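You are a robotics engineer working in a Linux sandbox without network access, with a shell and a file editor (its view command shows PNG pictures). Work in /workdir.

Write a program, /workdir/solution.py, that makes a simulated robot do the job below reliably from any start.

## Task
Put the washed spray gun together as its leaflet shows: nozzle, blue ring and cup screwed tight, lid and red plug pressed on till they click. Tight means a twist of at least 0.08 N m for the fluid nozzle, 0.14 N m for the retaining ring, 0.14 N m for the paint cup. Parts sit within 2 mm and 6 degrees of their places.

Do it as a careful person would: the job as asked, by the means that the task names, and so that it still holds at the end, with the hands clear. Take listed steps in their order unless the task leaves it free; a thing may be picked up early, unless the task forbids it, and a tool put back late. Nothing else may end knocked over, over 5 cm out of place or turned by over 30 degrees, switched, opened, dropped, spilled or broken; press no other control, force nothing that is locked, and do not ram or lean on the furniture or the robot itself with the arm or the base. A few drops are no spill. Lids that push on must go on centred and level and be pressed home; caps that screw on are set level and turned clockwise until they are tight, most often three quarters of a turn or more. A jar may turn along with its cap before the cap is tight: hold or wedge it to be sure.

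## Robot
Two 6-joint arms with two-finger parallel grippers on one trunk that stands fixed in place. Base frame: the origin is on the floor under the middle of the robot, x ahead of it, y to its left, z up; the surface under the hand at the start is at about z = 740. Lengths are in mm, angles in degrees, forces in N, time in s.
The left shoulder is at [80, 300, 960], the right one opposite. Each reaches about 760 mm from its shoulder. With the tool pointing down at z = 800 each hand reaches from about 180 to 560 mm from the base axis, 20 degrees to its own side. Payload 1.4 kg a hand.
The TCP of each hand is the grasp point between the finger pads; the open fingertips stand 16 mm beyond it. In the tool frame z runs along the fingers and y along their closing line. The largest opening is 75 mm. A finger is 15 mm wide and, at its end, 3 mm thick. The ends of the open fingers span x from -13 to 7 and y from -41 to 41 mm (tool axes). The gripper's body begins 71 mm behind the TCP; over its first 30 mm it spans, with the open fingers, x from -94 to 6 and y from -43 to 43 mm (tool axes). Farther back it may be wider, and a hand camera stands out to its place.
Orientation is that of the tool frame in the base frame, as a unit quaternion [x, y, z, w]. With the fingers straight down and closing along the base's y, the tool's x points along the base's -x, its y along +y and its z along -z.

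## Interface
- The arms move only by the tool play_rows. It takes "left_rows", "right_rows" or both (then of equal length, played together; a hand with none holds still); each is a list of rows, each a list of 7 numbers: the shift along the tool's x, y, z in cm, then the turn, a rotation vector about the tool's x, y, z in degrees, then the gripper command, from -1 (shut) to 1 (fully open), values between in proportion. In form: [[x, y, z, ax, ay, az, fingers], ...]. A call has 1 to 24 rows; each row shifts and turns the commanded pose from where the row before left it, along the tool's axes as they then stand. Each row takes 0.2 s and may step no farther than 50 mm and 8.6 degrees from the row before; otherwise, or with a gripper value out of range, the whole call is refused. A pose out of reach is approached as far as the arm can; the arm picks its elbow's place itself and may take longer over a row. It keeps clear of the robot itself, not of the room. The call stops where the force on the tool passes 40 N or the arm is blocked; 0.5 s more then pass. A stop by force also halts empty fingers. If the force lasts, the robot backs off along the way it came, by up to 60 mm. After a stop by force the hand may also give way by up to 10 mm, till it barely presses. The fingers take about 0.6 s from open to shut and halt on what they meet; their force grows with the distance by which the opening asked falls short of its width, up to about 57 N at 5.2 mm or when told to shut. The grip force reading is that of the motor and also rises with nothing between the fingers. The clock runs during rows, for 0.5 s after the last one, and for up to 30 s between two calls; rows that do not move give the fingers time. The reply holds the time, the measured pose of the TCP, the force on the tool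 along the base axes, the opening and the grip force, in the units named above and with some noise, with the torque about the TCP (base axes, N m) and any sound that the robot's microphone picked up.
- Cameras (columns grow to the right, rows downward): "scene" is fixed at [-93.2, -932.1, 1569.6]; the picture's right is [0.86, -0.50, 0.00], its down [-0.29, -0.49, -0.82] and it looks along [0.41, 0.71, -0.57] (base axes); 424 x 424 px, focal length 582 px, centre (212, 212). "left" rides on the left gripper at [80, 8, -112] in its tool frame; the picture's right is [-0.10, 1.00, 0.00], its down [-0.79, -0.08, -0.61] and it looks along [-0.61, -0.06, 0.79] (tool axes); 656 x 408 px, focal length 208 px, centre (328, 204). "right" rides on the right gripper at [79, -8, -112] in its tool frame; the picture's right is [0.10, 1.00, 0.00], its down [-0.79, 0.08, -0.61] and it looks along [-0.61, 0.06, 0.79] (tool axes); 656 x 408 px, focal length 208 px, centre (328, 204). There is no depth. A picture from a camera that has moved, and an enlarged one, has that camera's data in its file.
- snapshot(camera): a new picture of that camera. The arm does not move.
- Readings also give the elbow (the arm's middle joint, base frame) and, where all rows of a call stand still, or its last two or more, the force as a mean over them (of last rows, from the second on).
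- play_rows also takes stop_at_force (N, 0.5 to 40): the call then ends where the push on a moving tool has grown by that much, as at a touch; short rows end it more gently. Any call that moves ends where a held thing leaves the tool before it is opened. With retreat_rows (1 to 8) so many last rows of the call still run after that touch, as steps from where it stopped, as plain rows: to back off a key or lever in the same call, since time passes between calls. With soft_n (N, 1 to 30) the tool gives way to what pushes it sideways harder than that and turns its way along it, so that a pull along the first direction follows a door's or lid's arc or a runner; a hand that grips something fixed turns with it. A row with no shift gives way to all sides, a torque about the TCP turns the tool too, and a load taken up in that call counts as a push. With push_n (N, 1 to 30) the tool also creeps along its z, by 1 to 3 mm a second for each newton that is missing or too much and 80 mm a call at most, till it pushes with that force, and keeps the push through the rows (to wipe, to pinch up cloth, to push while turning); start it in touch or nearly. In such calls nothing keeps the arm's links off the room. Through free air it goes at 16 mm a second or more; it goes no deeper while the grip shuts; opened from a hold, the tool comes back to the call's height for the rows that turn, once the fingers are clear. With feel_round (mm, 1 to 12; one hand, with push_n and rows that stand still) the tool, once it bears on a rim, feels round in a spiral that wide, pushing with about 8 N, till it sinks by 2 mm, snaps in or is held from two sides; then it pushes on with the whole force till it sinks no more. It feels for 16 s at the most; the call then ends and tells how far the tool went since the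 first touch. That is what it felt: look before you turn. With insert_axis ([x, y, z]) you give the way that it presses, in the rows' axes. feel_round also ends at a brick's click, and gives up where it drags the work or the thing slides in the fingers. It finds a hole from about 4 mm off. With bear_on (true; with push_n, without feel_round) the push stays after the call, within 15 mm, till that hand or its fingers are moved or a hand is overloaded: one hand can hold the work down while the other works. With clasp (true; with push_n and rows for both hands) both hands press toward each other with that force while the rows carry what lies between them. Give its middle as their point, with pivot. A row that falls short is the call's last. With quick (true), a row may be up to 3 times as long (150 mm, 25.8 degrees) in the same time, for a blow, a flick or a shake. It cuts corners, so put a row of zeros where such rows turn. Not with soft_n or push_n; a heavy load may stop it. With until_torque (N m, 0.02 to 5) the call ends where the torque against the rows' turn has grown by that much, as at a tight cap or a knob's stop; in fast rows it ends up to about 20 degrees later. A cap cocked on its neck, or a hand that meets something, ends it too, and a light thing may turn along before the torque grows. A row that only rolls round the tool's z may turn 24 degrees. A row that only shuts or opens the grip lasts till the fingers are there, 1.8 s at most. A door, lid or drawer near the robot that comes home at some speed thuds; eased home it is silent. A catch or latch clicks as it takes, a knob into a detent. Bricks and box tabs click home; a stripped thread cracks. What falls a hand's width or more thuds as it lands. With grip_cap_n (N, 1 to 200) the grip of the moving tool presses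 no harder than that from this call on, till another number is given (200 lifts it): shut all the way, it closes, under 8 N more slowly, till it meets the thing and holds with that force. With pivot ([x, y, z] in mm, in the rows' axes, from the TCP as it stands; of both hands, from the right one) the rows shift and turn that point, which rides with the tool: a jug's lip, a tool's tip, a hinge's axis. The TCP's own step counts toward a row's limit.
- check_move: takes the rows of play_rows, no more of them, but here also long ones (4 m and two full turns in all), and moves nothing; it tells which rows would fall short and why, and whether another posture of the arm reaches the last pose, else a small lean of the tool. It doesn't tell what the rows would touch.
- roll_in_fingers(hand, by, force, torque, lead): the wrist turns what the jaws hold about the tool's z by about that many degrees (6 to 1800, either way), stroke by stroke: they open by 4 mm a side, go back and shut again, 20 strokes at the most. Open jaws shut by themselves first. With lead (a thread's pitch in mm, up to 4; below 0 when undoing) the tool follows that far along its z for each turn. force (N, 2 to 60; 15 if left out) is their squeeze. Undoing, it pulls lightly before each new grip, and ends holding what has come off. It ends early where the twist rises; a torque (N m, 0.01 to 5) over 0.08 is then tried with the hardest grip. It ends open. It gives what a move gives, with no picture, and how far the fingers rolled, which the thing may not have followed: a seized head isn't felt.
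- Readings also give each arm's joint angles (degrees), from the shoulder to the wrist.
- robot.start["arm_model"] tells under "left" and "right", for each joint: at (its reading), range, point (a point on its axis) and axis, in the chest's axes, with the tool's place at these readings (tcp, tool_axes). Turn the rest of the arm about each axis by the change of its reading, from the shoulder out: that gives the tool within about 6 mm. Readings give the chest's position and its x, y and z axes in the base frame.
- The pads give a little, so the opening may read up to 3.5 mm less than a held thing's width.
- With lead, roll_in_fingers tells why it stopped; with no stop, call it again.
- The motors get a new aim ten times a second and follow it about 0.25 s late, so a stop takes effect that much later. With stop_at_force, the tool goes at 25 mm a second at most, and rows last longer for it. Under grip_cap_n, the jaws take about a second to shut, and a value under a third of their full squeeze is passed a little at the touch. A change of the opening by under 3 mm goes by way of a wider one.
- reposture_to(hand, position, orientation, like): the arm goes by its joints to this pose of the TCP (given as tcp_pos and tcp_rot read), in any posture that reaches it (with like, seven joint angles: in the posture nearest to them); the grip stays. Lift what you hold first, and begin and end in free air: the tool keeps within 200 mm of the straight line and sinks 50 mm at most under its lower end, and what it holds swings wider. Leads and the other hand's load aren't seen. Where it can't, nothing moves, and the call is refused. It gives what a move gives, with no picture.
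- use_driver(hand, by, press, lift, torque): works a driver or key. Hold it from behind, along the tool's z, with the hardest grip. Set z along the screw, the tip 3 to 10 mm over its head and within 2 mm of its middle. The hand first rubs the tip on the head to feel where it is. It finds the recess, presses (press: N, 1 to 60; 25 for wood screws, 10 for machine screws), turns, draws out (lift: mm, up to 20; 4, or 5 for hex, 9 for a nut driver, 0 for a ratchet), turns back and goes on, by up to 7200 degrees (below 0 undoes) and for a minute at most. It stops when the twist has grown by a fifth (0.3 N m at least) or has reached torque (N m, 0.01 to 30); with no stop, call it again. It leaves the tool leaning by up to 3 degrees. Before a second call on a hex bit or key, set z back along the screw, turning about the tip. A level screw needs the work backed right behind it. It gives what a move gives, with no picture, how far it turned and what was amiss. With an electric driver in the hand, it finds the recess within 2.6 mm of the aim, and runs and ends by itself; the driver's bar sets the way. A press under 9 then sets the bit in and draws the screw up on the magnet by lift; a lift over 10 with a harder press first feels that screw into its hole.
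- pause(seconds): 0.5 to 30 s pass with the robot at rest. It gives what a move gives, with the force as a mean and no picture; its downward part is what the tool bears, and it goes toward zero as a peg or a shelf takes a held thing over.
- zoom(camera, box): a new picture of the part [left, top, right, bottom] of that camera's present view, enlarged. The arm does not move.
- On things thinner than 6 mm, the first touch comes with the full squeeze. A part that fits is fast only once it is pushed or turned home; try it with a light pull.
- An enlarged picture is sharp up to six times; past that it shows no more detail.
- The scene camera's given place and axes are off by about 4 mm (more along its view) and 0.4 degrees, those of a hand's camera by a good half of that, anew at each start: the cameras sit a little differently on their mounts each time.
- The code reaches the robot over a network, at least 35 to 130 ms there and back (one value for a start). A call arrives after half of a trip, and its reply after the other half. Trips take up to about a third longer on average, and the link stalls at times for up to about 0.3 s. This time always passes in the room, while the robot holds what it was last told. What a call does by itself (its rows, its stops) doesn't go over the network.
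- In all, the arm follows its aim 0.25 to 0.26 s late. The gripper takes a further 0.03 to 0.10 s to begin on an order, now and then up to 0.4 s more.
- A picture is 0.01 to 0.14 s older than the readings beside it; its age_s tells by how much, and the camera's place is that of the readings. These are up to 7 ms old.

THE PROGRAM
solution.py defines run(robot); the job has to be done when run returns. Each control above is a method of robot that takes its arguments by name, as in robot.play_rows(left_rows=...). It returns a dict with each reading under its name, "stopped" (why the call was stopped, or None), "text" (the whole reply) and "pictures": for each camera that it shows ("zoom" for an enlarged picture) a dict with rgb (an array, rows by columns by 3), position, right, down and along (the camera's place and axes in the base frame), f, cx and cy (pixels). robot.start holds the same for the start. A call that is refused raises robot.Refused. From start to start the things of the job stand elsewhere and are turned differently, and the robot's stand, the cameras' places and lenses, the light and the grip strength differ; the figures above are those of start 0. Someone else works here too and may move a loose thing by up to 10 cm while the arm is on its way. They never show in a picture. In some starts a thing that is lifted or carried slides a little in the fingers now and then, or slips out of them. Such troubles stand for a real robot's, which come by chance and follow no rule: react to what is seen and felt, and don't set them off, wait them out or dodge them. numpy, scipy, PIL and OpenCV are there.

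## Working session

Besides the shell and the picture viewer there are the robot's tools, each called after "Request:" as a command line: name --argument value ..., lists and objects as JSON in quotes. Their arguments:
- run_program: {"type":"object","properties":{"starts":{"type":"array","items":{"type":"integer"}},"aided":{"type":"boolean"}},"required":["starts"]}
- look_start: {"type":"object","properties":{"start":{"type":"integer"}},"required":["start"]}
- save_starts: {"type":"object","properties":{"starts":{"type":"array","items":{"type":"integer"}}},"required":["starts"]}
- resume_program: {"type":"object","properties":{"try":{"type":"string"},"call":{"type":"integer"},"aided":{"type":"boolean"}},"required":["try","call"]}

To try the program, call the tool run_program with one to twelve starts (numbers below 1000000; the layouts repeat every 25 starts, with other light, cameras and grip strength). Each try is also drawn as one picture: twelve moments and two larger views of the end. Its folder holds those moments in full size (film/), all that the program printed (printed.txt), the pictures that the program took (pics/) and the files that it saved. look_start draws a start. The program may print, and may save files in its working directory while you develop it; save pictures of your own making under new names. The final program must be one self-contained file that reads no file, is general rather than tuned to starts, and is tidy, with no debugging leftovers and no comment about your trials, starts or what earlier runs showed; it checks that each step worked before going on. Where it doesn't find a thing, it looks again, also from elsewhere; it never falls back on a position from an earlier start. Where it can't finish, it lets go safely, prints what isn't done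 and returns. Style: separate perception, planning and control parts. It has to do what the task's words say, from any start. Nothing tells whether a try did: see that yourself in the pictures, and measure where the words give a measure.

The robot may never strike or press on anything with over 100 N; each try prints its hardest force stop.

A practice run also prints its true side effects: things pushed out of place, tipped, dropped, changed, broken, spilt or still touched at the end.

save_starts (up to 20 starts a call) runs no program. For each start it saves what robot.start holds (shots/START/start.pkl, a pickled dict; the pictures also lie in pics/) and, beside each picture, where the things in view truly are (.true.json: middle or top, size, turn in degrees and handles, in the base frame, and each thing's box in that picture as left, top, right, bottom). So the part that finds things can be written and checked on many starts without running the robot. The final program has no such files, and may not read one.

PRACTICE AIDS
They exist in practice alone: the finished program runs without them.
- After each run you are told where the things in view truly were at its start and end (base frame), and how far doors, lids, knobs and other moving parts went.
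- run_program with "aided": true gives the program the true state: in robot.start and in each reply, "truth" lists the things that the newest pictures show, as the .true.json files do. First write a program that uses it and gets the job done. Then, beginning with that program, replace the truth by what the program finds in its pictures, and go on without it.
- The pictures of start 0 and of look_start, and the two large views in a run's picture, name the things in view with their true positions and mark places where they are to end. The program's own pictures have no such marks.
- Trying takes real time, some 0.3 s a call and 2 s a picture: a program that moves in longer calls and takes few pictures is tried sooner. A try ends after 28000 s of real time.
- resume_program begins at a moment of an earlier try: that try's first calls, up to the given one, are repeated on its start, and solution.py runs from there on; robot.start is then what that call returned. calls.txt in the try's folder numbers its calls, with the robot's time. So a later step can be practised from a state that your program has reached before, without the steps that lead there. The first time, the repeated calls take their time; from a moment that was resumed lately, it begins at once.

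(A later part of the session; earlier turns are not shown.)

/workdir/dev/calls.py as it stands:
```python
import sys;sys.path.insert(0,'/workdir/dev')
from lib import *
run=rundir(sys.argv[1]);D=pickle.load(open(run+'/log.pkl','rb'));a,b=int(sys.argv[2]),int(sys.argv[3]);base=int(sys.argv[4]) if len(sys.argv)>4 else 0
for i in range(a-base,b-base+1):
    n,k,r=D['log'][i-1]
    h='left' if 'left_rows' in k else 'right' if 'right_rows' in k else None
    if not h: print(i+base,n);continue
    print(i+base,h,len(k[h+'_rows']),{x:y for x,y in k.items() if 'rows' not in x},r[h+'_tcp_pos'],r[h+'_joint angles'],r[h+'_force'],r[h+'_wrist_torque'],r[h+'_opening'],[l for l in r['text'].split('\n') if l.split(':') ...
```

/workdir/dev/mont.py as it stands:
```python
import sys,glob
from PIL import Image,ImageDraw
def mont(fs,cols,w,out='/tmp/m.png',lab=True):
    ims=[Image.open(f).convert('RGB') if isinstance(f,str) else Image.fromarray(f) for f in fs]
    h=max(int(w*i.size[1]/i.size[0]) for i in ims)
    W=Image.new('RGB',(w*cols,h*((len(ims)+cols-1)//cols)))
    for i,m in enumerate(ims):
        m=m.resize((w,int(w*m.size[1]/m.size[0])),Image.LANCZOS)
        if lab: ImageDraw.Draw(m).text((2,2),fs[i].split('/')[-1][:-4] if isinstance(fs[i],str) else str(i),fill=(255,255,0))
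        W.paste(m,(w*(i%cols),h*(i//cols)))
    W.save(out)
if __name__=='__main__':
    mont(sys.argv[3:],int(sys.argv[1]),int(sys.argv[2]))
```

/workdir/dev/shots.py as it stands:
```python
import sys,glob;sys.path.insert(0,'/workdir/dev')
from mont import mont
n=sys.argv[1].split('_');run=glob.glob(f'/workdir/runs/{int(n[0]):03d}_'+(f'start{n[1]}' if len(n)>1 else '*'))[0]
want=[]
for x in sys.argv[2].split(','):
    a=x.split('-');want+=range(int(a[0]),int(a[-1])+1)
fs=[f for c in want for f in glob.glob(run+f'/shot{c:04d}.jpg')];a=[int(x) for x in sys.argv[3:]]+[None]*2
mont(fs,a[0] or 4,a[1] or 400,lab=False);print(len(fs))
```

Request:
run_program --starts '[200,201,202,203,204,205,206,215]'

```text
start 200: the program ran to its end; ended at 3032 s after 1309 calls; force stops 0; side effects: gun plug on the floor; picture: runs/053_start200/film.png
truly, at the start (base frame, mm): head gasket middle [455.0, 142.0, 758.0], turned -90.0 degrees; air baffle middle [368.0, 195.0, 744.0], turned -90.0 degrees; air cap middle [609.0, 91.0, 757.0], turned -103.0 degrees; stick filter middle [535.0, -235.0, 765.0], turned -90.0 degrees; paint strainer middle [372.0, -153.0, 750.0], turned -53.0 degrees; fluid nozzle middle [651.0, 167.0, 751.0], turned -76.0 degrees; retaining ring middle [553.0, 162.0, 752.0], turned -94.0 degrees; paint cup middle [535.0, -290.0, 790.0], turned -90.0 degrees; cup lid middle [330.0, -319.0, 751.0], turned -71.0 degrees; vent plug middle [620.0, -225.0, 755.0], turned -90.0 degrees; holly diamond middle [500.0, 300.0, 746.0], turned -7.0 degrees; walnut diamond middle [495.0, 370.0, 746.0], turned 5.0 degrees; walnut diamond middle [610.0, 300.0, 746.0], turned 3.0 degrees; holly diamond middle [605.0, 370.0, 746.0], turned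 -4.0 degrees; padauk square middle [705.0, 295.0, 746.0], turned -95.0 degrees; candle stand top middle [590.0, 545.0, 753.0], turned -90.0 degrees
truly, at the end (base frame, mm): air cap middle [476.0, -60.0, 930.0], turned -90.0 degrees; stick filter middle [475.0, -145.0, 871.0], turned 41.0 degrees; paint strainer middle [372.0, -153.0, 750.0], turned -53.0 degrees; retaining ring middle [475.0, -60.0, 908.0], turned -146.0 degrees; paint cup middle [680.0, 73.0, 765.0], turned -177.0 degrees; cup lid middle [330.0, -319.0, 751.0], turned -71.0 degrees; walnut diamond middle [495.0, 370.0, 746.0], turned 5.0 degrees; holly diamond middle [500.0, 300.0, 746.0], turned -7.0 degrees; holly diamond middle [605.0, 370.0, 746.0], turned -4.0 degrees; walnut diamond middle [610.0, 300.0, 746.0], turned 3.0 degrees; candle stand top middle [590.0, 545.0, 753.0], turned -90.0 degrees
Could not fit the nozzle: the part slipped out of the fingers
Could not fit the air cap: the part slipped out of the fingers
Could not fit the ring: the part slipped out of the fingers
Could not fit the filter: the part slipped out of the fingers
Could not get clear: a pose is out of reach
Could not fit the cup: the part slipped out of the fingers
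Could not fit the cup: no hand can take it
Could not fit the cup: no hand can take it
Could not fit the cup: no hand can take it
done 10

start 201: the program ran to its end; ended at 1588 s after 881 calls; force stops 0; side effects: none; picture: runs/053_start201/film.png
truly, at the start (base frame, mm): head gasket middle [455.0, 142.0, 758.0], turned -90.0 degrees; air baffle middle [381.0, 163.0, 744.0], turned -104.0 degrees; air cap middle [569.0, 129.0, 757.0], turned -80.0 degrees; stick filter middle [535.0, -235.0, 765.0], turned -90.0 degrees; paint strainer middle [331.0, -219.0, 750.0], turned -86.0 degrees; fluid nozzle middle [511.0, 225.0, 751.0], turned -83.0 degrees; retaining ring middle [605.0, 232.0, 752.0], turned -81.0 degrees; paint cup middle [535.0, -290.0, 790.0], turned -90.0 degrees; cup lid middle [360.0, -335.0, 751.0], turned -95.0 degrees; vent plug middle [620.0, -225.0, 755.0], turned -90.0 degrees; holly diamond middle [500.0, 300.0, 746.0], turned -7.0 degrees; walnut diamond middle [495.0, 370.0, 746.0], turned 5.0 degrees; walnut diamond middle [610.0, 300.0, 746.0], turned 3.0 degrees; holly diamond middle [605.0, 370.0, 746.0], turned -4.0 degrees; padauk square middle [705.0, 295.0, 746.0], turned -95.0 degrees; candle stand top middle [590.0, 545.0, 753.0], turned -90.0 degrees
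truly, at the end (base frame, mm): air cap middle [475.0, -60.0, 930.0], turned -89.0 degrees; stick filter middle [475.0, -145.0, 871.0], turned -117.0 degrees; paint strainer middle [331.0, -219.0, 750.0], turned -86.0 degrees; retaining ring middle [475.0, -60.0, 908.0], turned -135.0 degrees; paint cup middle [497.0, -147.0, 765.0], turned 19.0 degrees; cup lid middle [360.0, -335.0, 751.0], turned -95.0 degrees; vent plug middle [620.0, -225.0, 755.0], turned -90.0 degrees; walnut diamond middle [495.0, 370.0, 746.0], turned 5.0 degrees; holly diamond middle [500.0, 300.0, 746.0], turned -7.0 degrees; holly diamond middle [605.0, 370.0, 746.0], turned -4.0 degrees; walnut diamond middle [610.0, 300.0, 746.0], turned 3.0 degrees; candle stand top middle [590.0, 545.0, 753.0], turned -90.0 degrees
Could not fit the nozzle: the part slipped out of the fingers
Could not fit the ring: the part slipped out of the fingers
Could not fit the cup: the part slipped out of the fingers
Could not fit the cup: the cup is not where it was
Could not fit the cup: there is no free way
Could not get clear: there is no free way
Could not fit the cup: there is no free way
Could not get clear: there is no free way
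done 10

start 202: the program ran to its end; ended at 1815 s after 1082 calls; force stops 0; side effects: none; picture: runs/053_start202/film.png
truly, at the start (base frame, mm): head gasket middle [455.0, 142.0, 758.0], turned -90.0 degrees; air baffle middle [342.0, 75.0, 744.0], turned -121.0 degrees; air cap middle [520.0, 122.0, 757.0], turned -121.0 degrees; stick filter middle [535.0, -235.0, 765.0], turned -90.0 degrees; paint strainer middle [411.0, -245.0, 750.0], turned -89.0 degrees; fluid nozzle middle [523.0, 252.0, 751.0], turned -90.0 degrees; retaining ring middle [608.0, 123.0, 752.0], turned -123.0 degrees; paint cup middle [535.0, -290.0, 790.0], turned -90.0 degrees; cup lid middle [331.0, -303.0, 751.0], turned -83.0 degrees; vent plug middle [620.0, -225.0, 755.0], turned -90.0 degrees; holly diamond middle [500.0, 300.0, 746.0], turned -7.0 degrees; walnut diamond middle [495.0, 370.0, 746.0], turned 5.0 degrees; walnut diamond middle [610.0, 300.0, 746.0], turned 3.0 degrees; holly diamond middle [605.0, 370.0, 746.0], turned -4.0 degrees; padauk square middle [705.0, 295.0, 746.0], turned -95.0 degrees; candle stand top middle [590.0, 545.0, 753.0], turned -90.0 degrees
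truly, at the end (base frame, mm): air cap middle [476.0, -60.0, 930.0], turned -90.0 degrees; stick filter middle [497.0, -242.0, 754.0], turned -37.0 degrees; paint strainer middle [411.0, -245.0, 750.0], turned -89.0 degrees; retaining ring middle [475.0, -60.0, 908.0], turned -126.0 degrees; paint cup middle [535.0, -290.0, 790.0], turned -90.0 degrees; cup lid middle [331.0, -303.0, 751.0], turned -83.0 degrees; vent plug middle [620.0, -225.0, 755.0], turned -90.0 degrees; walnut diamond middle [495.0, 370.0, 746.0], turned 5.0 degrees; holly diamond middle [500.0, 300.0, 746.0], turned -7.0 degrees; holly diamond middle [605.0, 370.0, 746.0], turned -4.0 degrees; walnut diamond middle [610.0, 300.0, 746.0], turned 3.0 degrees; candle stand top middle [590.0, 545.0, 753.0], turned -90.0 degrees
Could not fit the baffle: the part slipped out of the fingers
Could not fit the nozzle: the part slipped out of the fingers
Could not fit the air cap: the part slipped out of the fingers
Could not fit the ring: the part slipped out of the fingers
Could not fit the filter: the part slipped out of the fingers
Could not fit the filter: no hand can take it
Could not fit the filter: no hand can take it
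Could not fit the filter: no hand can take it
done 10

start 203: the program ran to its end; ended at 2279 s after 1318 calls; force stops 0; side effects: none; picture: runs/053_start203/film.png
truly, at the start (base frame, mm): head gasket middle [455.0, 142.0, 758.0], turned -90.0 degrees; air baffle middle [424.0, 82.0, 744.0], turned -81.0 degrees; air cap middle [565.0, 119.0, 757.0], turned -128.0 degrees; stick filter middle [535.0, -235.0, 765.0], turned -90.0 degrees; paint strainer middle [409.0, -179.0, 750.0], turned -114.0 degrees; fluid nozzle middle [506.0, 139.0, 751.0], turned -119.0 degrees; retaining ring middle [714.0, 126.0, 752.0], turned -115.0 degrees; paint cup middle [535.0, -290.0, 790.0], turned -90.0 degrees; cup lid middle [333.0, -321.0, 751.0], turned -63.0 degrees; vent plug middle [620.0, -225.0, 755.0], turned -90.0 degrees; holly diamond middle [500.0, 300.0, 746.0], turned -7.0 degrees; walnut diamond middle [495.0, 370.0, 746.0], turned 5.0 degrees; walnut diamond middle [610.0, 300.0, 746.0], turned 3.0 degrees; holly diamond middle [605.0, 370.0, 746.0], turned -4.0 degrees; padauk square middle [705.0, 295.0, 746.0], turned -95.0 degrees; candle stand top middle [590.0, 545.0, 753.0], turned -90.0 degrees
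truly, at the end (base frame, mm): air cap middle [475.0, -60.0, 930.0], turned -91.0 degrees; retaining ring middle [475.0, -60.0, 908.0], turned -139.0 degrees; paint cup middle [475.0, -145.0, 898.0], turned -62.0 degrees; cup lid middle [475.0, -145.0, 946.0], turned -57.0 degrees; vent plug middle [475.0, -145.0, 960.0], turned -79.0 degrees; walnut diamond middle [495.0, 370.0, 746.0], turned 5.0 degrees; holly diamond middle [500.0, 300.0, 746.0], turned -7.0 degrees; holly diamond middle [605.0, 370.0, 746.0], turned -4.0 degrees; walnut diamond middle [610.0, 300.0, 746.0], turned 3.0 degrees; candle stand top middle [590.0, 545.0, 753.0], turned -90.0 degrees
Could not fit the baffle: the part slipped out of the fingers
Could not fit the air cap: the part slipped out of the fingers
Could not fit the ring: the part slipped out of the fingers
Could not fit the cup: the part slipped out of the fingers
Could not fit the strainer: the part slipped out of the fingers
Could not fit the lid: the part slipped out of the fingers
done 10

start 204: the program ran to its end; ended at 3083 s after 1618 calls; force stops 0; side effects: none; picture: runs/053_start204/film.png
truly, at the start (base frame, mm): head gasket middle [455.0, 142.0, 758.0], turned -90.0 degrees; air baffle middle [348.0, 183.0, 744.0], turned -57.0 degrees; air cap middle [605.0, 106.0, 757.0], turned -63.0 degrees; stick filter middle [535.0, -235.0, 765.0], turned -90.0 degrees; paint strainer middle [421.0, -142.0, 750.0], turned -103.0 degrees; fluid nozzle middle [599.0, 182.0, 751.0], turned -74.0 degrees; retaining ring middle [522.0, 114.0, 752.0], turned -119.0 degrees; paint cup middle [535.0, -290.0, 790.0], turned -90.0 degrees; cup lid middle [384.0, -254.0, 751.0], turned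 -95.0 degrees; vent plug middle [620.0, -225.0, 755.0], turned -90.0 degrees; holly diamond middle [500.0, 300.0, 746.0], turned -7.0 degrees; walnut diamond middle [495.0, 370.0, 746.0], turned 5.0 degrees; walnut diamond middle [610.0, 300.0, 746.0], turned 3.0 degrees; holly diamond middle [605.0, 370.0, 746.0], turned -4.0 degrees; padauk square middle [705.0, 295.0, 746.0], turned -95.0 degrees; candle stand top middle [590.0, 545.0, 753.0], turned -90.0 degrees
truly, at the end (base frame, mm): air cap middle [475.0, -60.0, 930.0], turned -90.0 degrees; paint strainer middle [511.0, -181.0, 750.0], turned 141.0 degrees; retaining ring middle [475.0, -60.0, 908.0], turned -114.0 degrees; paint cup middle [475.0, -145.0, 899.0], turned 130.0 degrees; cup lid middle [382.0, -255.0, 751.0], turned -93.0 degrees; vent plug middle [620.0, -225.0, 755.0], turned -90.0 degrees; walnut diamond middle [495.0, 370.0, 746.0], turned 5.0 degrees; holly diamond middle [500.0, 300.0, 746.0], turned -7.0 degrees; holly diamond middle [605.0, 370.0, 746.0], turned -4.0 degrees; walnut diamond middle [610.0, 300.0, 746.0], turned 3.0 degrees; candle stand top middle [590.0, 545.0, 753.0], turned -90.0 degrees
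Could not fit the gasket: the part slipped out of the fingers
Could not fit the baffle: the part slipped out of the fingers
Could not fit the nozzle: the part slipped out of the fingers
Could not fit the ring: the part slipped out of the fingers
Could not fit the filter: the part slipped out of the fingers
Could not fit the cup: the cup is not where it was
Could not fit the cup: the part slipped out of the fingers
Could not fit the strainer: the part slipped out of the fingers
Could not fit the strainer: no hand can take it
Could not fit the strainer: no hand can take it
Could not fit the strainer: no hand can take it
done 10

start 205: the program ran to its end; ended at 2326 s after 1224 calls; force stops 0; side effects: none; picture: runs/053_start205/film.png
truly, at the start (base frame, mm): head gasket middle [455.0, 142.0, 758.0], turned -90.0 degrees; air baffle middle [340.0, 205.0, 744.0], turned -130.0 degrees; air cap middle [631.0, 118.0, 757.0], turned -99.0 degrees; stick filter middle [535.0, -235.0, 765.0], turned -90.0 degrees; paint strainer middle [331.0, -146.0, 750.0], turned -88.0 degrees; fluid nozzle middle [535.0, 191.0, 751.0], turned -117.0 degrees; retaining ring middle [543.0, 133.0, 752.0], turned -122.0 degrees; paint cup middle [535.0, -290.0, 790.0], turned -90.0 degrees; cup lid middle [421.0, -319.0, 751.0], turned -80.0 degrees; vent plug middle [620.0, -225.0, 755.0], turned -90.0 degrees; holly diamond middle [500.0, 300.0, 746.0], turned -7.0 degrees; walnut diamond middle [495.0, 370.0, 746.0], turned 5.0 degrees; walnut diamond middle [610.0, 300.0, 746.0], turned 3.0 degrees; holly diamond middle [605.0, 370.0, 746.0], turned -4.0 degrees; padauk square middle [705.0, 295.0, 746.0], turned -95.0 degrees; candle stand top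 middle [590.0, 545.0, 753.0], turned -90.0 degrees
truly, at the end (base frame, mm): air cap middle [475.0, -61.0, 930.0], turned -89.0 degrees; stick filter middle [475.0, -145.0, 871.0], turned 123.0 degrees; paint strainer middle [331.0, -146.0, 750.0], turned -88.0 degrees; retaining ring middle [475.0, -60.0, 908.0], turned -92.0 degrees; paint cup middle [724.0, -254.0, 765.0], turned 5.0 degrees; cup lid middle [421.0, -319.0, 751.0], turned -80.0 degrees; vent plug middle [620.0, -225.0, 755.0], turned -90.0 degrees; walnut diamond middle [495.0, 370.0, 746.0], turned 5.0 degrees; holly diamond middle [500.0, 300.0, 746.0], turned -7.0 degrees; holly diamond middle [605.0, 370.0, 746.0], turned -4.0 degrees; walnut diamond middle [610.0, 300.0, 746.0], turned 3.0 degrees; candle stand top middle [590.0, 545.0, 753.0], turned -90.0 degrees
Could not fit the nozzle: the part slipped out of the fingers
Could not fit the ring: the part slipped out of the fingers
Could not fit the filter: the part slipped out of the fingers
Could not fit the filter: the fingers do not get round the filter
Could not fit the filter: the fingers do not get round the filter
Could not fit the cup: the part slipped out of the fingers
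Could not fit the cup: no hand can take it
Could not fit the cup: no hand can take it
Could not fit the cup: no hand can take it
done 10

start 206: the program ran to its end; ended at 1211 s after 663 calls; force stops 0; side effects: none; picture: runs/053_start206/film.png
truly, at the start (base frame, mm): head gasket middle [455.0, 142.0, 758.0], turned -90.0 degrees; air baffle middle [402.0, 216.0, 744.0], turned -77.0 degrees; air cap middle [533.0, 145.0, 757.0], turned -76.0 degrees; stick filter middle [535.0, -235.0, 765.0], turned -90.0 degrees; paint strainer middle [419.0, -193.0, 750.0], turned -87.0 degrees; fluid nozzle middle [401.0, 138.0, 751.0], turned -88.0 degrees; retaining ring middle [659.0, 169.0, 752.0], turned -87.0 degrees; paint cup middle [535.0, -290.0, 790.0], turned -90.0 degrees; cup lid middle [319.0, -276.0, 751.0], turned -94.0 degrees; vent plug middle [620.0, -225.0, 755.0], turned -90.0 degrees; holly diamond middle [500.0, 300.0, 746.0], turned -7.0 degrees; walnut diamond middle [495.0, 370.0, 746.0], turned 5.0 degrees; walnut diamond middle [610.0, 300.0, 746.0], turned 3.0 degrees; holly diamond middle [605.0, 370.0, 746.0], turned -4.0 degrees; padauk square middle [705.0, 295.0, 746.0], turned -95.0 degrees; candle stand top middle [590.0, 545.0, 753.0], turned -90.0 degrees
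truly, at the end (base frame, mm): head gasket middle [475.0, -60.0, 902.0], turned -110.0 degrees; air baffle middle [475.0, -60.0, 908.0], turned -92.0 degrees; air cap middle [361.0, 28.0, 757.0], turned 180.0 degrees; stick filter middle [535.0, -235.0, 765.0], turned -90.0 degrees; paint strainer middle [419.0, -193.0, 750.0], turned -87.0 degrees; fluid nozzle middle [475.0, -60.0, 925.0], turned -67.0 degrees; retaining ring middle [665.0, 172.0, 752.0], turned -84.0 degrees; paint cup middle [535.0, -290.0, 790.0], turned -90.0 degrees; cup lid middle [319.0, -276.0, 751.0], turned -94.0 degrees; vent plug middle [620.0, -225.0, 755.0], turned -90.0 degrees; walnut diamond middle [495.0, 370.0, 746.0], turned 5.0 degrees; holly diamond middle [500.0, 300.0, 746.0], turned -7.0 degrees; holly diamond middle [605.0, 370.0, 746.0], turned -4.0 degrees; walnut diamond middle [610.0, 300.0, 746.0], turned 3.0 degrees; candle stand top middle [590.0, 545.0, 753.0], turned -90.0 degrees
Could not fit the nozzle: the part slipped out of the fingers
Could not fit the air cap: the part slipped out of the fingers
Could not fit the air cap: the part slipped out of the fingers
Could not fit the air cap: the fingers did not get the air cap
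Could not fit the air cap: the air cap is not where it was
Could not fit the filter: Can't get local object 'fit.<locals>.<lambda>'
Could not fit the filter: Can't get local object 'fit.<locals>.<lambda>'
Could not fit the filter: Can't get local object 'fit.<locals>.<lambda>'
Could not fit the filter: Can't get local object 'fit.<locals>.<lambda>'
done 10

start 215: the program ran to its end; ended at 919 s after 640 calls; force stops 0; side effects: none; picture: runs/053_start215/film.png
truly, at the start (base frame, mm): head gasket middle [455.0, 42.0, 758.0], turned -90.0 degrees; air baffle middle [347.0, 137.0, 744.0], turned -88.0 degrees; air cap middle [599.0, -61.0, 757.0], turned -76.0 degrees; paint strainer middle [553.0, -249.0, 750.0], turned -89.0 degrees; fluid nozzle middle [528.0, 124.0, 751.0], turned -106.0 degrees; retaining ring middle [630.0, 4.0, 752.0], turned -105.0 degrees; paint cup middle [535.0, -390.0, 790.0], turned -90.0 degrees; cup lid middle [443.0, -449.0, 751.0], turned -55.0 degrees; vent plug middle [620.0, -325.0, 755.0], turned -90.0 degrees; walnut diamond middle [495.0, 270.0, 746.0], turned 5.0 degrees; holly diamond middle [500.0, 200.0, 746.0], turned -7.0 degrees; holly diamond middle [605.0, 270.0, 746.0], turned -4.0 degrees; walnut diamond middle [610.0, 200.0, 746.0], turned 3.0 degrees; candle stand top middle [590.0, 445.0, 753.0], turned -90.0 degrees; padauk square middle [705.0, 273.0, 746.0], turned -88.0 degrees; padauk square middle [705.0, 195.0, 746.0], turned -95.0 degrees
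truly, at the end (base frame, mm): head gasket middle [448.0, -184.0, 748.0], turned -45.0 degrees; air baffle middle [357.0, -29.0, 744.0], turned -61.0 degrees; air cap middle [599.0, -61.0, 757.0], turned -76.0 degrees; stick filter middle [535.0, -335.0, 765.0], turned -90.0 degrees; paint strainer middle [553.0, -249.0, 750.0], turned -89.0 degrees; fluid nozzle middle [528.0, 124.0, 751.0], turned -106.0 degrees; retaining ring middle [630.0, 4.0, 752.0], turned -105.0 degrees; paint cup middle [535.0, -390.0, 790.0], turned -90.0 degrees; cup lid middle [443.0, -449.0, 751.0], turned -55.0 degrees; vent plug middle [620.0, -325.0, 755.0], turned -90.0 degrees; walnut diamond middle [495.0, 270.0, 746.0], turned 5.0 degrees; holly diamond middle [500.0, 200.0, 746.0], turned -7.0 degrees; candle stand top middle [590.0, 445.0, 753.0], turned -90.0 degrees; holly diamond middle [605.0, 270.0, 746.0], turned -4.0 degrees; walnut diamond middle [610.0, 200.0, 746.0], turned 3.0 degrees; holly diamond middle [500.0, 625.0, 746.0], turned -7.0 degrees
Could not fit the gasket: the gasket does not go on
Could not fit the baffle: it did not get to its seat
Could not fit the baffle: it did not get to its seat
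Could not get clear: the part slipped out of the fingers
Could not fit the baffle: it did not get to its seat
Could not fit the baffle: it did not get to its seat
Could not fit the gasket: the part slipped out of the fingers
Could not fit the gasket: the part slipped out of the fingers
Could not fit the gasket: the part slipped out of the fingers
Could not fit the gasket: the part slipped out of the fingers
Could not fit the filter: Can't get local object 'fit.<locals>.<lambda>'
Could not fit the filter: Can't get local object 'fit.<locals>.<lambda>'
Could not fit the filter: Can't get local object 'fit.<locals>.<lambda>'
Could not fit the filter: Can't get local object 'fit.<locals>.<lambda>'
done 10
```

```bash
cd /workdir; sed -n '1,/MOUNT baffle/p' runs/053_start215/log.txt | grep -vE "spot_part|aim_camera" | cut -c1-210 | head -120
```

```text
   0 survey 0
  52  calibrate: 24 views table 735.4 boards 2
  52  find_gun _
  56   spot_place: Fit(head[ 469.47 -160.21  915.78] y0.0 t0.0 s0.72 n339)
  58   spot_place: Fit(inlet[ 469.56 -245.46  862.95] y0.0 t0.0 s0.65 n350)
  58  find_parts _
  77  find_parts: clutter [249 321  16  19   9] [450  40  49  49   8] [491 268  31  64  18] [596 398 267 159  30] [497 198  28  58  18] [ 534 -375  142   79   22] [602 268  31  64  18] [606 196  31  61  18] [ 6
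  77 == mark gasket call 77 t None cpu 35
  77 MOUNT gasket 0
  77  all_in_place [449.89  40.48 751.5 ]
  87  way_to_gun: [left Grasp(gasket[449.89  40.48 751.5 ] y0.0 t0.0 take -24 lean 50 open 45.0 lift [ 0.   0.  31.3] put -48 span [-78. -18.])]
  87  pick left Grasp(gasket[449.89  40.48 751.5 ] y0.0 t0.0 take -24 lean 50 open 45.0 lift [ 0.   0.  31.3] put -48 span [-78. -18.])
  97   take: op31.9 F[-0.5  0.   2.2]
  99  pick: None [ -18.35  202.13 -118.51] tilt [-0.21  0.22] F[ 0.8 -0.4 -2.4] T0.01 op31.9 
  99  SLIP PLAN ['nozzle', 'air cap', 'ring', 'filter', 'cup', 'strainer', 'lid', 'plug']
  99  bring
 103   anchor: left [ 0.   -0.09  0.16] span 6.0 s0.82 n337
 104   anchor: right [-0.54  2.84 -0.26] span 6.0 s0.80 n343
 104   relate: gasket [ 0.71  1.24 21.47] tilt [ 0.25 -0.34] moved [0.09 0.53 0.19] s0.71 n442 
 105  bring: None [-0.59  0.3   4.58] tilt [ 0.21 -0.02] F[ 4.4 -4.5  1.2] T0.03 op31.9 
 105  set_on
 105   line_up -5
 109    anchor: left [0.34 0.18 0.26] span 2.6 s0.88 n315
 110    relate: gasket [-0.31 -0.14 -4.39] tilt [-0.14  0.04] moved [-0.72  0.2   0.06] s0.82 n433 
 110   line_up: None [-0.31 -0.14 -4.39] tilt [-0.14  0.04] F[-3.8  4.2 -0.2] T0.04 op31.9 
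 116   lower: None [  0.17   0.29 -17.1 ] tilt [-0.02 -0.22] F[-1.4  1.5  1.9] T-0.01 op31.9 
 117   anchor: left [ 0.01  0.02 -0.03] span 2.2 s0.85 n290
 118   relate: gasket [  0.26   0.81 -17.15] tilt [  6.89 -10.48] moved [ 0.1   0.68 -0.06] s0.87 n292 
 120   anchor: left [ 0.13  0.57 -1.04] span 2.3 s0.87 n335
 121   relate: gasket [ 2.3  -0.69  4.02] tilt [  6.83 -10.5 ] moved [ 0.5  -0.22 -0.01] s0.81 n324 
 121   line_up -5
 126    anchor: left [-0.05  0.11 -2.53] span 4.5 s0.56 n262
 127    relate: gasket [ 5.68  0.65 -6.49] tilt [-2.69  5.1 ] moved [5.71 0.69 1.44] s0.85 n258 
 137    settle: miss [-1.05  1.1  -2.03] F[ 3.1 -3.6  3.8]
 138    anchor: left [-0.39 -0.34 -0.01] span 2.9 s0.54 n280
 139    relate: gasket [ 3.89 -2.26 -2.73] tilt [-0.2   0.95] moved [ 3.16 -0.42  0.01] s0.80 n295 
 149    settle: miss [-0.95  0.4  -2.16] F[ 3.5 -4.9  0.6]
 150    anchor: left [ 0.17 -0.1   1.2 ] span 2.1 s0.53 n288
 151    relate: gasket [-2.5   0.66 -2.13] tilt [-0.6  -1.18] moved [-3.53  1.43 -1.01] s0.86 n344 
 151   line_up: None [-2.5   0.66 -2.13] tilt [-0.6  -1.18] F[ 3.5 -4.9  0.6] T0.05 op31.9 
 159      >> stopped in row 3 (left hand): it sank and bears again, or is held from two sides
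 159   feel_in: F[-1.8  2.2  2.1]
 162      >> stopped in row 1 (left hand): the force on the tool changed by as much as was asked; the commanded pose now lies on the row's line, as far along as the tool got
 162   feel_in: F[-2.1  1.4  0.5]
 162   lower: None [ 10.82  -2.19 -21.19] tilt [-5.23  7.62] F[-2.1  1.4  0.5] T-0.04 op31.6 
 163   anchor: left [-1.46 -0.57  2.69] span 3.8 s0.70 n222
 164   relate: gasket [  8.84  -3.1  -18.18] tilt [-4.62  8.31] moved [-0.79  0.11  0.17] s0.43 n161 
 166   anchor: left [ 1.37  1.07 -1.59] span 2.4 s0.77 n255
 167   relate: gasket [11.49 -3.34 -0.47] tilt [-2.97  8.04] moved [ 1.33 -1.61 -0.07] s0.41 n238 
 170   anchor: right [-0.1  -0.71 -0.19] span 3.3 s0.78 n318
 170   relate: gasket [17.67 -7.74  2.46] tilt [-4.64  6.6 ] moved [ 7.45 -6.09  1.04] s0.48 n250 
 170   line_up -5
 177    anchor: left [0.96 0.44 2.54] span 3.1 s0.85 n282
 178    relate: gasket [ 1.2  -0.27 -1.76] tilt [1.35 1.9 ] moved [-0.45 -0.44  0.49] s0.60 n269 
 183    anchor: left [ 0.63  0.59 -0.11] span 2.1 s0.82 n278
 184    relate: gasket [ 0.29 -0.32 -3.44] tilt [-1.89 -0.68] moved [-0.38 -0.09  0.91] s0.50 n253 
 188    anchor: left [-0.22 -0.27  0.38] span 2.1 s0.86 n279
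 189    relate: gasket [ 0.02 -0.77 -3.95] tilt [-1.59 -1.16] moved [-0.09  0.35  0.34] s0.79 n230 
 189   line_up: None [ 0.02 -0.77 -3.95] tilt [-1.59 -1.16] F[-2.4  4.5  2.8] T0.0 op31.6 
 191      >> stopped in row 3 (left hand): it sank and bears again, or is held from two sides
 191   feel_in: F[-1.2  1.5  1.5]
 195      >> stopped in row 1 (left hand): the force on the tool changed by as much as was asked; the commanded pose now lies on the row's line, as far along as the tool got
 195   feel_in: F[-2.1  2.2  0.6]
 195   lower: None [  3.21   0.85 -12.22] tilt [-7.29  5.29] F[-2.1  2.2  0.6] T0.06 op31.6 
 196   anchor: left [-0.36 -0.5  -1.94] span 3.6 s0.46 n220
 197   relate: gasket [  2.97   0.25 -15.46] tilt [-5.44  6.97] moved [ 0.44 -0.24 -1.07] s0.40 n201 
 200   anchor: right [-0.01 -1.49  0.05] span 2.3 s0.62 n179
 200   relate: gasket [  5.79  -5.7  -23.8 ] tilt [-7.25  7.52] moved [ 3.43 -6.26 -9.07] s0.43 n87 
 202   anchor: left [-0.38 -0.24 -0.88] span 2.5 s0.77 n265
 203   relate: gasket [ 5.43 -6.96 -0.59] tilt [-8.42  6.62] moved [ 1.45 -0.49  0.04] s0.42 n498 
 203   !! set_on the gasket does not go on
 203  !! TROUBLE gasket the gasket does not go on
 203 recover _ False
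 205 MOUNT gasket 1
 205  bring
 208   anchor: left [-0.26 -0.73  0.95] span 4.2 s0.80 n337
 209   anchor: right [-0.13  0.99  0.05] span 3.4 s0.78 n344
 209   relate: gasket [-2.14 -1.98 25.86] tilt [ 5.13 -6.14] moved [-0.   -1.43  4.54] s0.39 n379 
 212   anchor: right [0.11 0.27 0.21] span 3.5 s0.80 n346
 212   relate: gasket [-4.5  -1.85 26.22] tilt [ 3.5 -5.7] moved [-2.49 -1.3   4.77] s0.43 n356 
 214  bring: None [0.2  0.04 6.04] tilt [0.01 0.03] F[ 3.9 -3.4 -1.5] T-0.04 op31.6 
 214  set_on
 214   line_up -5
 216    anchor: left [0.13 0.08 0.2 ] span 3.7 s0.76 n272
 217    relate: gasket [-0.46  2.74 -4.36] tilt [-1.75 -1.3 ] moved [-0.8   2.66  0.09] s0.43 n279 
 222    anchor: left [ 0.51  0.46 -0.12] span 2.1 s0.75 n274
 223    relate: gasket [ 0.95  2.77 -4.61] tilt [-0.69 -1.65] moved [0.62 2.38 0.14] s0.43 n268 
 226    anchor: left [-0.21 -0.19  0.01] span 2.1 s0.82 n266
 227    relate: gasket [ -0.37   6.49 -12.17] tilt [3.2  2.06] moved [-0.02  7.06 -7.57] s0.50 n485 
 227   line_up: None [ -0.37   6.49 -12.17] tilt [3.2  2.06] F[-1.3  0.7  1.8] T-0.01 op31.6 
 230   lower: None [ -1.22  -0.61 -18.83] tilt [0.47 0.07] F[-3.2  3.   0.9] T-0.05 op31.6 
 231   anchor: left [-0.01 -0.02  0.12] span 2.2 s0.75 n251
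 232   relate: gasket [ -6.07   0.19 -18.13] tilt [ 1.96 -0.23] moved [-4.92  0.86  0.41] s0.57 n422 
 232  set_on: None [ -6.07   0.19 -18.13] tilt [ 1.96 -0.23] F[-3.2  3.   0.9] T-0.05 op31.6 
 233     >> heard: thud
 234  let_go: None  F[ 0.2 -0.4 -1.6] T-0.04 op44.7 
 234  is_seated
 236   anchor: left [ 0.05  0.44 -1.14] span 2.5 s0.85 n275
 237   anchor: right [ 0.29 -0.82  0.03] span 5.2 s0.74 n293
 237   relate: gasket [ -0.08   0.46 -20.77] tilt [-0.   -0.88] moved [-0.08  0.46 -0.07] s0.49 n570 
 237  is_seated: True  F[ 0.2 -0.4 -1.6] T-0.04 op44.7 
 237 == mark baffle call 237 t None cpu 55
 237 MOUNT baffle 0
```

```bash
cd /workdir && python3 dev/calls.py 53_215 105 137 | cut -c1-200; python3 dev/shots.py 53_215 104-151 4 440
```

```text
105 left 5 {} [472.2, -153.6, 939.5] [47.3, 44.8, 0.0, 63.3, 22.0, 88.0, -2.1] [4.4, -4.5, 1.2] [0.06, 0.05, 0.03] 31.9 []
106 left 4 {} [472.8, -153.5, 931.1] [47.3, 44.9, 0.0, 65.2, 19.8, 88.0, -2.1] [0.1, -0.7, 0.7] [0.06, 0.06, 0.04] 31.9 []
107 left 1 {} [472.7, -153.2, 928.8] [47.4, 45.0, 0.0, 65.5, 19.5, 88.3, -2.1] [-1.9, 1.7, 1.2] [-0.04, 0.06, 0.01] 31.9 []
108 left 1 {} [472.7, -154.4, 930.1] [47.4, 45.0, 0.0, 65.2, 19.6, 88.1, -2.1] [-3.8, 4.2, -0.2] [-0.03, -0.02, 0.04] 31.9 []
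109 zoom
110 zoom
111 left 3 {'stop_at_force': 15} [474.6, -153.4, 929.6] [47.2, 45.3, 0.0, 65.0, 19.6, 88.1, -2.2] [-0.2, 0.4, 1.2] [0.02, 0.01, 0.0] 31.9 []
112 left 3 {'stop_at_force': 15} [474.4, -153.8, 927.2] [47.2, 45.5, 0.0, 65.1, 19.3, 88.1, -2.2] [-0.5, 0.2, 2.5] [0.06, 0.05, 0.02] 31.9 []
113 left 3 {'stop_at_force': 15} [474.7, -153.9, 924.7] [47.2, 45.6, 0.0, 65.5, 18.9, 88.1, -2.2] [-0.5, 0.6, 2.5] [0.06, 0.06, -0.01] 31.9 []
114 left 3 {'stop_at_force': 15} [474.4, -153.4, 920.1] [47.2, 45.7, 0.0, 66.1, 18.3, 88.1, -2.2] [-5.5, 4.3, -0.2] [-0.07, -0.01, 0.04] 31.9 []
115 left 3 {'stop_at_force': 15} [473.8, -153.2, 918.2] [47.2, 45.7, 0.0, 66.6, 17.8, 88.1, -2.2] [0.0, -0.6, 0.8] [0.06, 0.01, 0.01] 31.9 []
116 left 2 {'stop_at_force': 15} [473.9, -153.5, 917.5] [47.3, 45.8, 0.0, 66.6, 17.7, 88.1, -2.2] [-1.4, 1.5, 1.9] [0.04, 0.04, -0.01] 31.9 []
117 zoom
118 zoom
119 left 8 {'stop_at_force': 20} [476.0, -154.7, 939.9] [47.2, 45.4, 0.0, 62.5, 21.9, 88.0, -2.2] [2.0, -2.0, -1.2] [-0.04, -0.04, 0.01] 31.9 []
120 zoom
121 zoom
122 left 4 {} [473.3, -151.8, 926.8] [46.7, 38.4, 0.0, 86.2, -7.0, 86.9, -0.8] [5.1, -6.1, -0.8] [0.07, 0.0, -0.01] 31.9 []
123 left 1 {} [471.2, -153.2, 927.0] [47.0, 38.3, 0.0, 86.6, -7.5, 87.0, -0.7] [2.4, -1.7, -1.8] [0.04, 0.0, -0.02] 31.9 []
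124 left 1 {} [471.0, -153.3, 927.3] [47.0, 38.2, 0.0, 86.9, -8.0, 87.0, -0.1] [2.6, -2.5, -1.7] [0.01, 0.0, -0.03] 31.9 []
125 left 1 {} [471.6, -152.9, 928.1] [46.9, 38.1, 0.0, 86.9, -8.0, 87.0, -0.3] [0.4, -2.1, -1.0] [0.0, 0.02, 0.01] 31.9 []
126 zoom
127 zoom
128 left 3 {} [466.0, -156.0, 933.8] [48.0, 39.3, 0.0, 79.5, 3.5, 88.5, -1.0] [-5.3, 4.8, 0.0] [-0.11, -0.02, 0.0] 31.9 []
129 left 1 {} [468.4, -154.2, 932.8] [47.7, 39.3, 0.0, 79.9, 2.8, 88.3, -1.1] [0.2, -1.4, 1.8] [0.05, 0.03, 0.05] 31.9 []
130 left 1 {} [466.5, -156.0, 933.2] [47.9, 39.3, 0.0, 79.5, 3.4, 88.3, -1.2] [-1.9, 3.3, 0.1] [-0.05, -0.03, 0.06] 31.9 []
131 left 1 {} [467.3, -155.3, 932.9] [47.8, 39.3, 0.0, 79.7, 3.2, 88.3, -1.3] [1.5, -0.9, 3.1] [0.05, 0.07, 0.03] 31.9 []
132 left 1 {} [467.6, -155.1, 933.1] [47.8, 39.3, 0.0, 79.6, 3.2, 88.3, -1.2] [0.5, -0.5, 2.4] [0.05, 0.06, 0.0] 31.9 []
133 left 1 {} [467.7, -154.6, 932.7] [47.7, 39.4, 0.0, 79.6, 3.2, 88.3, -1.2] [-2.2, 2.6, 0.7] [-0.02, -0.09, 0.0] 31.9 []
134 left 1 {} [467.7, -154.6, 932.7] [47.7, 39.4, 0.0, 79.6, 3.2, 88.3, -1.2] [-1.4, 2.3, 0.9] [-0.01, -0.06, 0.02] 31.9 []
135 left 1 {} [466.7, -155.9, 932.5] [47.9, 39.5, 0.0, 79.4, 3.5, 88.3, -1.2] [-4.5, 5.3, 1.0] [-0.04, -0.03, -0.02] 31.9 []
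136 left 1 {} [467.3, -155.0, 933.1] [47.7, 39.5, 0.0, 79.2, 3.7, 88.1, -1.4] [2.2, -3.2, 2.9] [0.04, 0.01, 0.02] 31.9 []
137 left 1 {} [467.3, -155.5, 932.8] [47.8, 39.5, 0.0, 79.4, 3.4, 88.3, -1.2] [3.1, -3.6, 3.8] [0.0, 0.01, -0.02] 31.9 []
13
```

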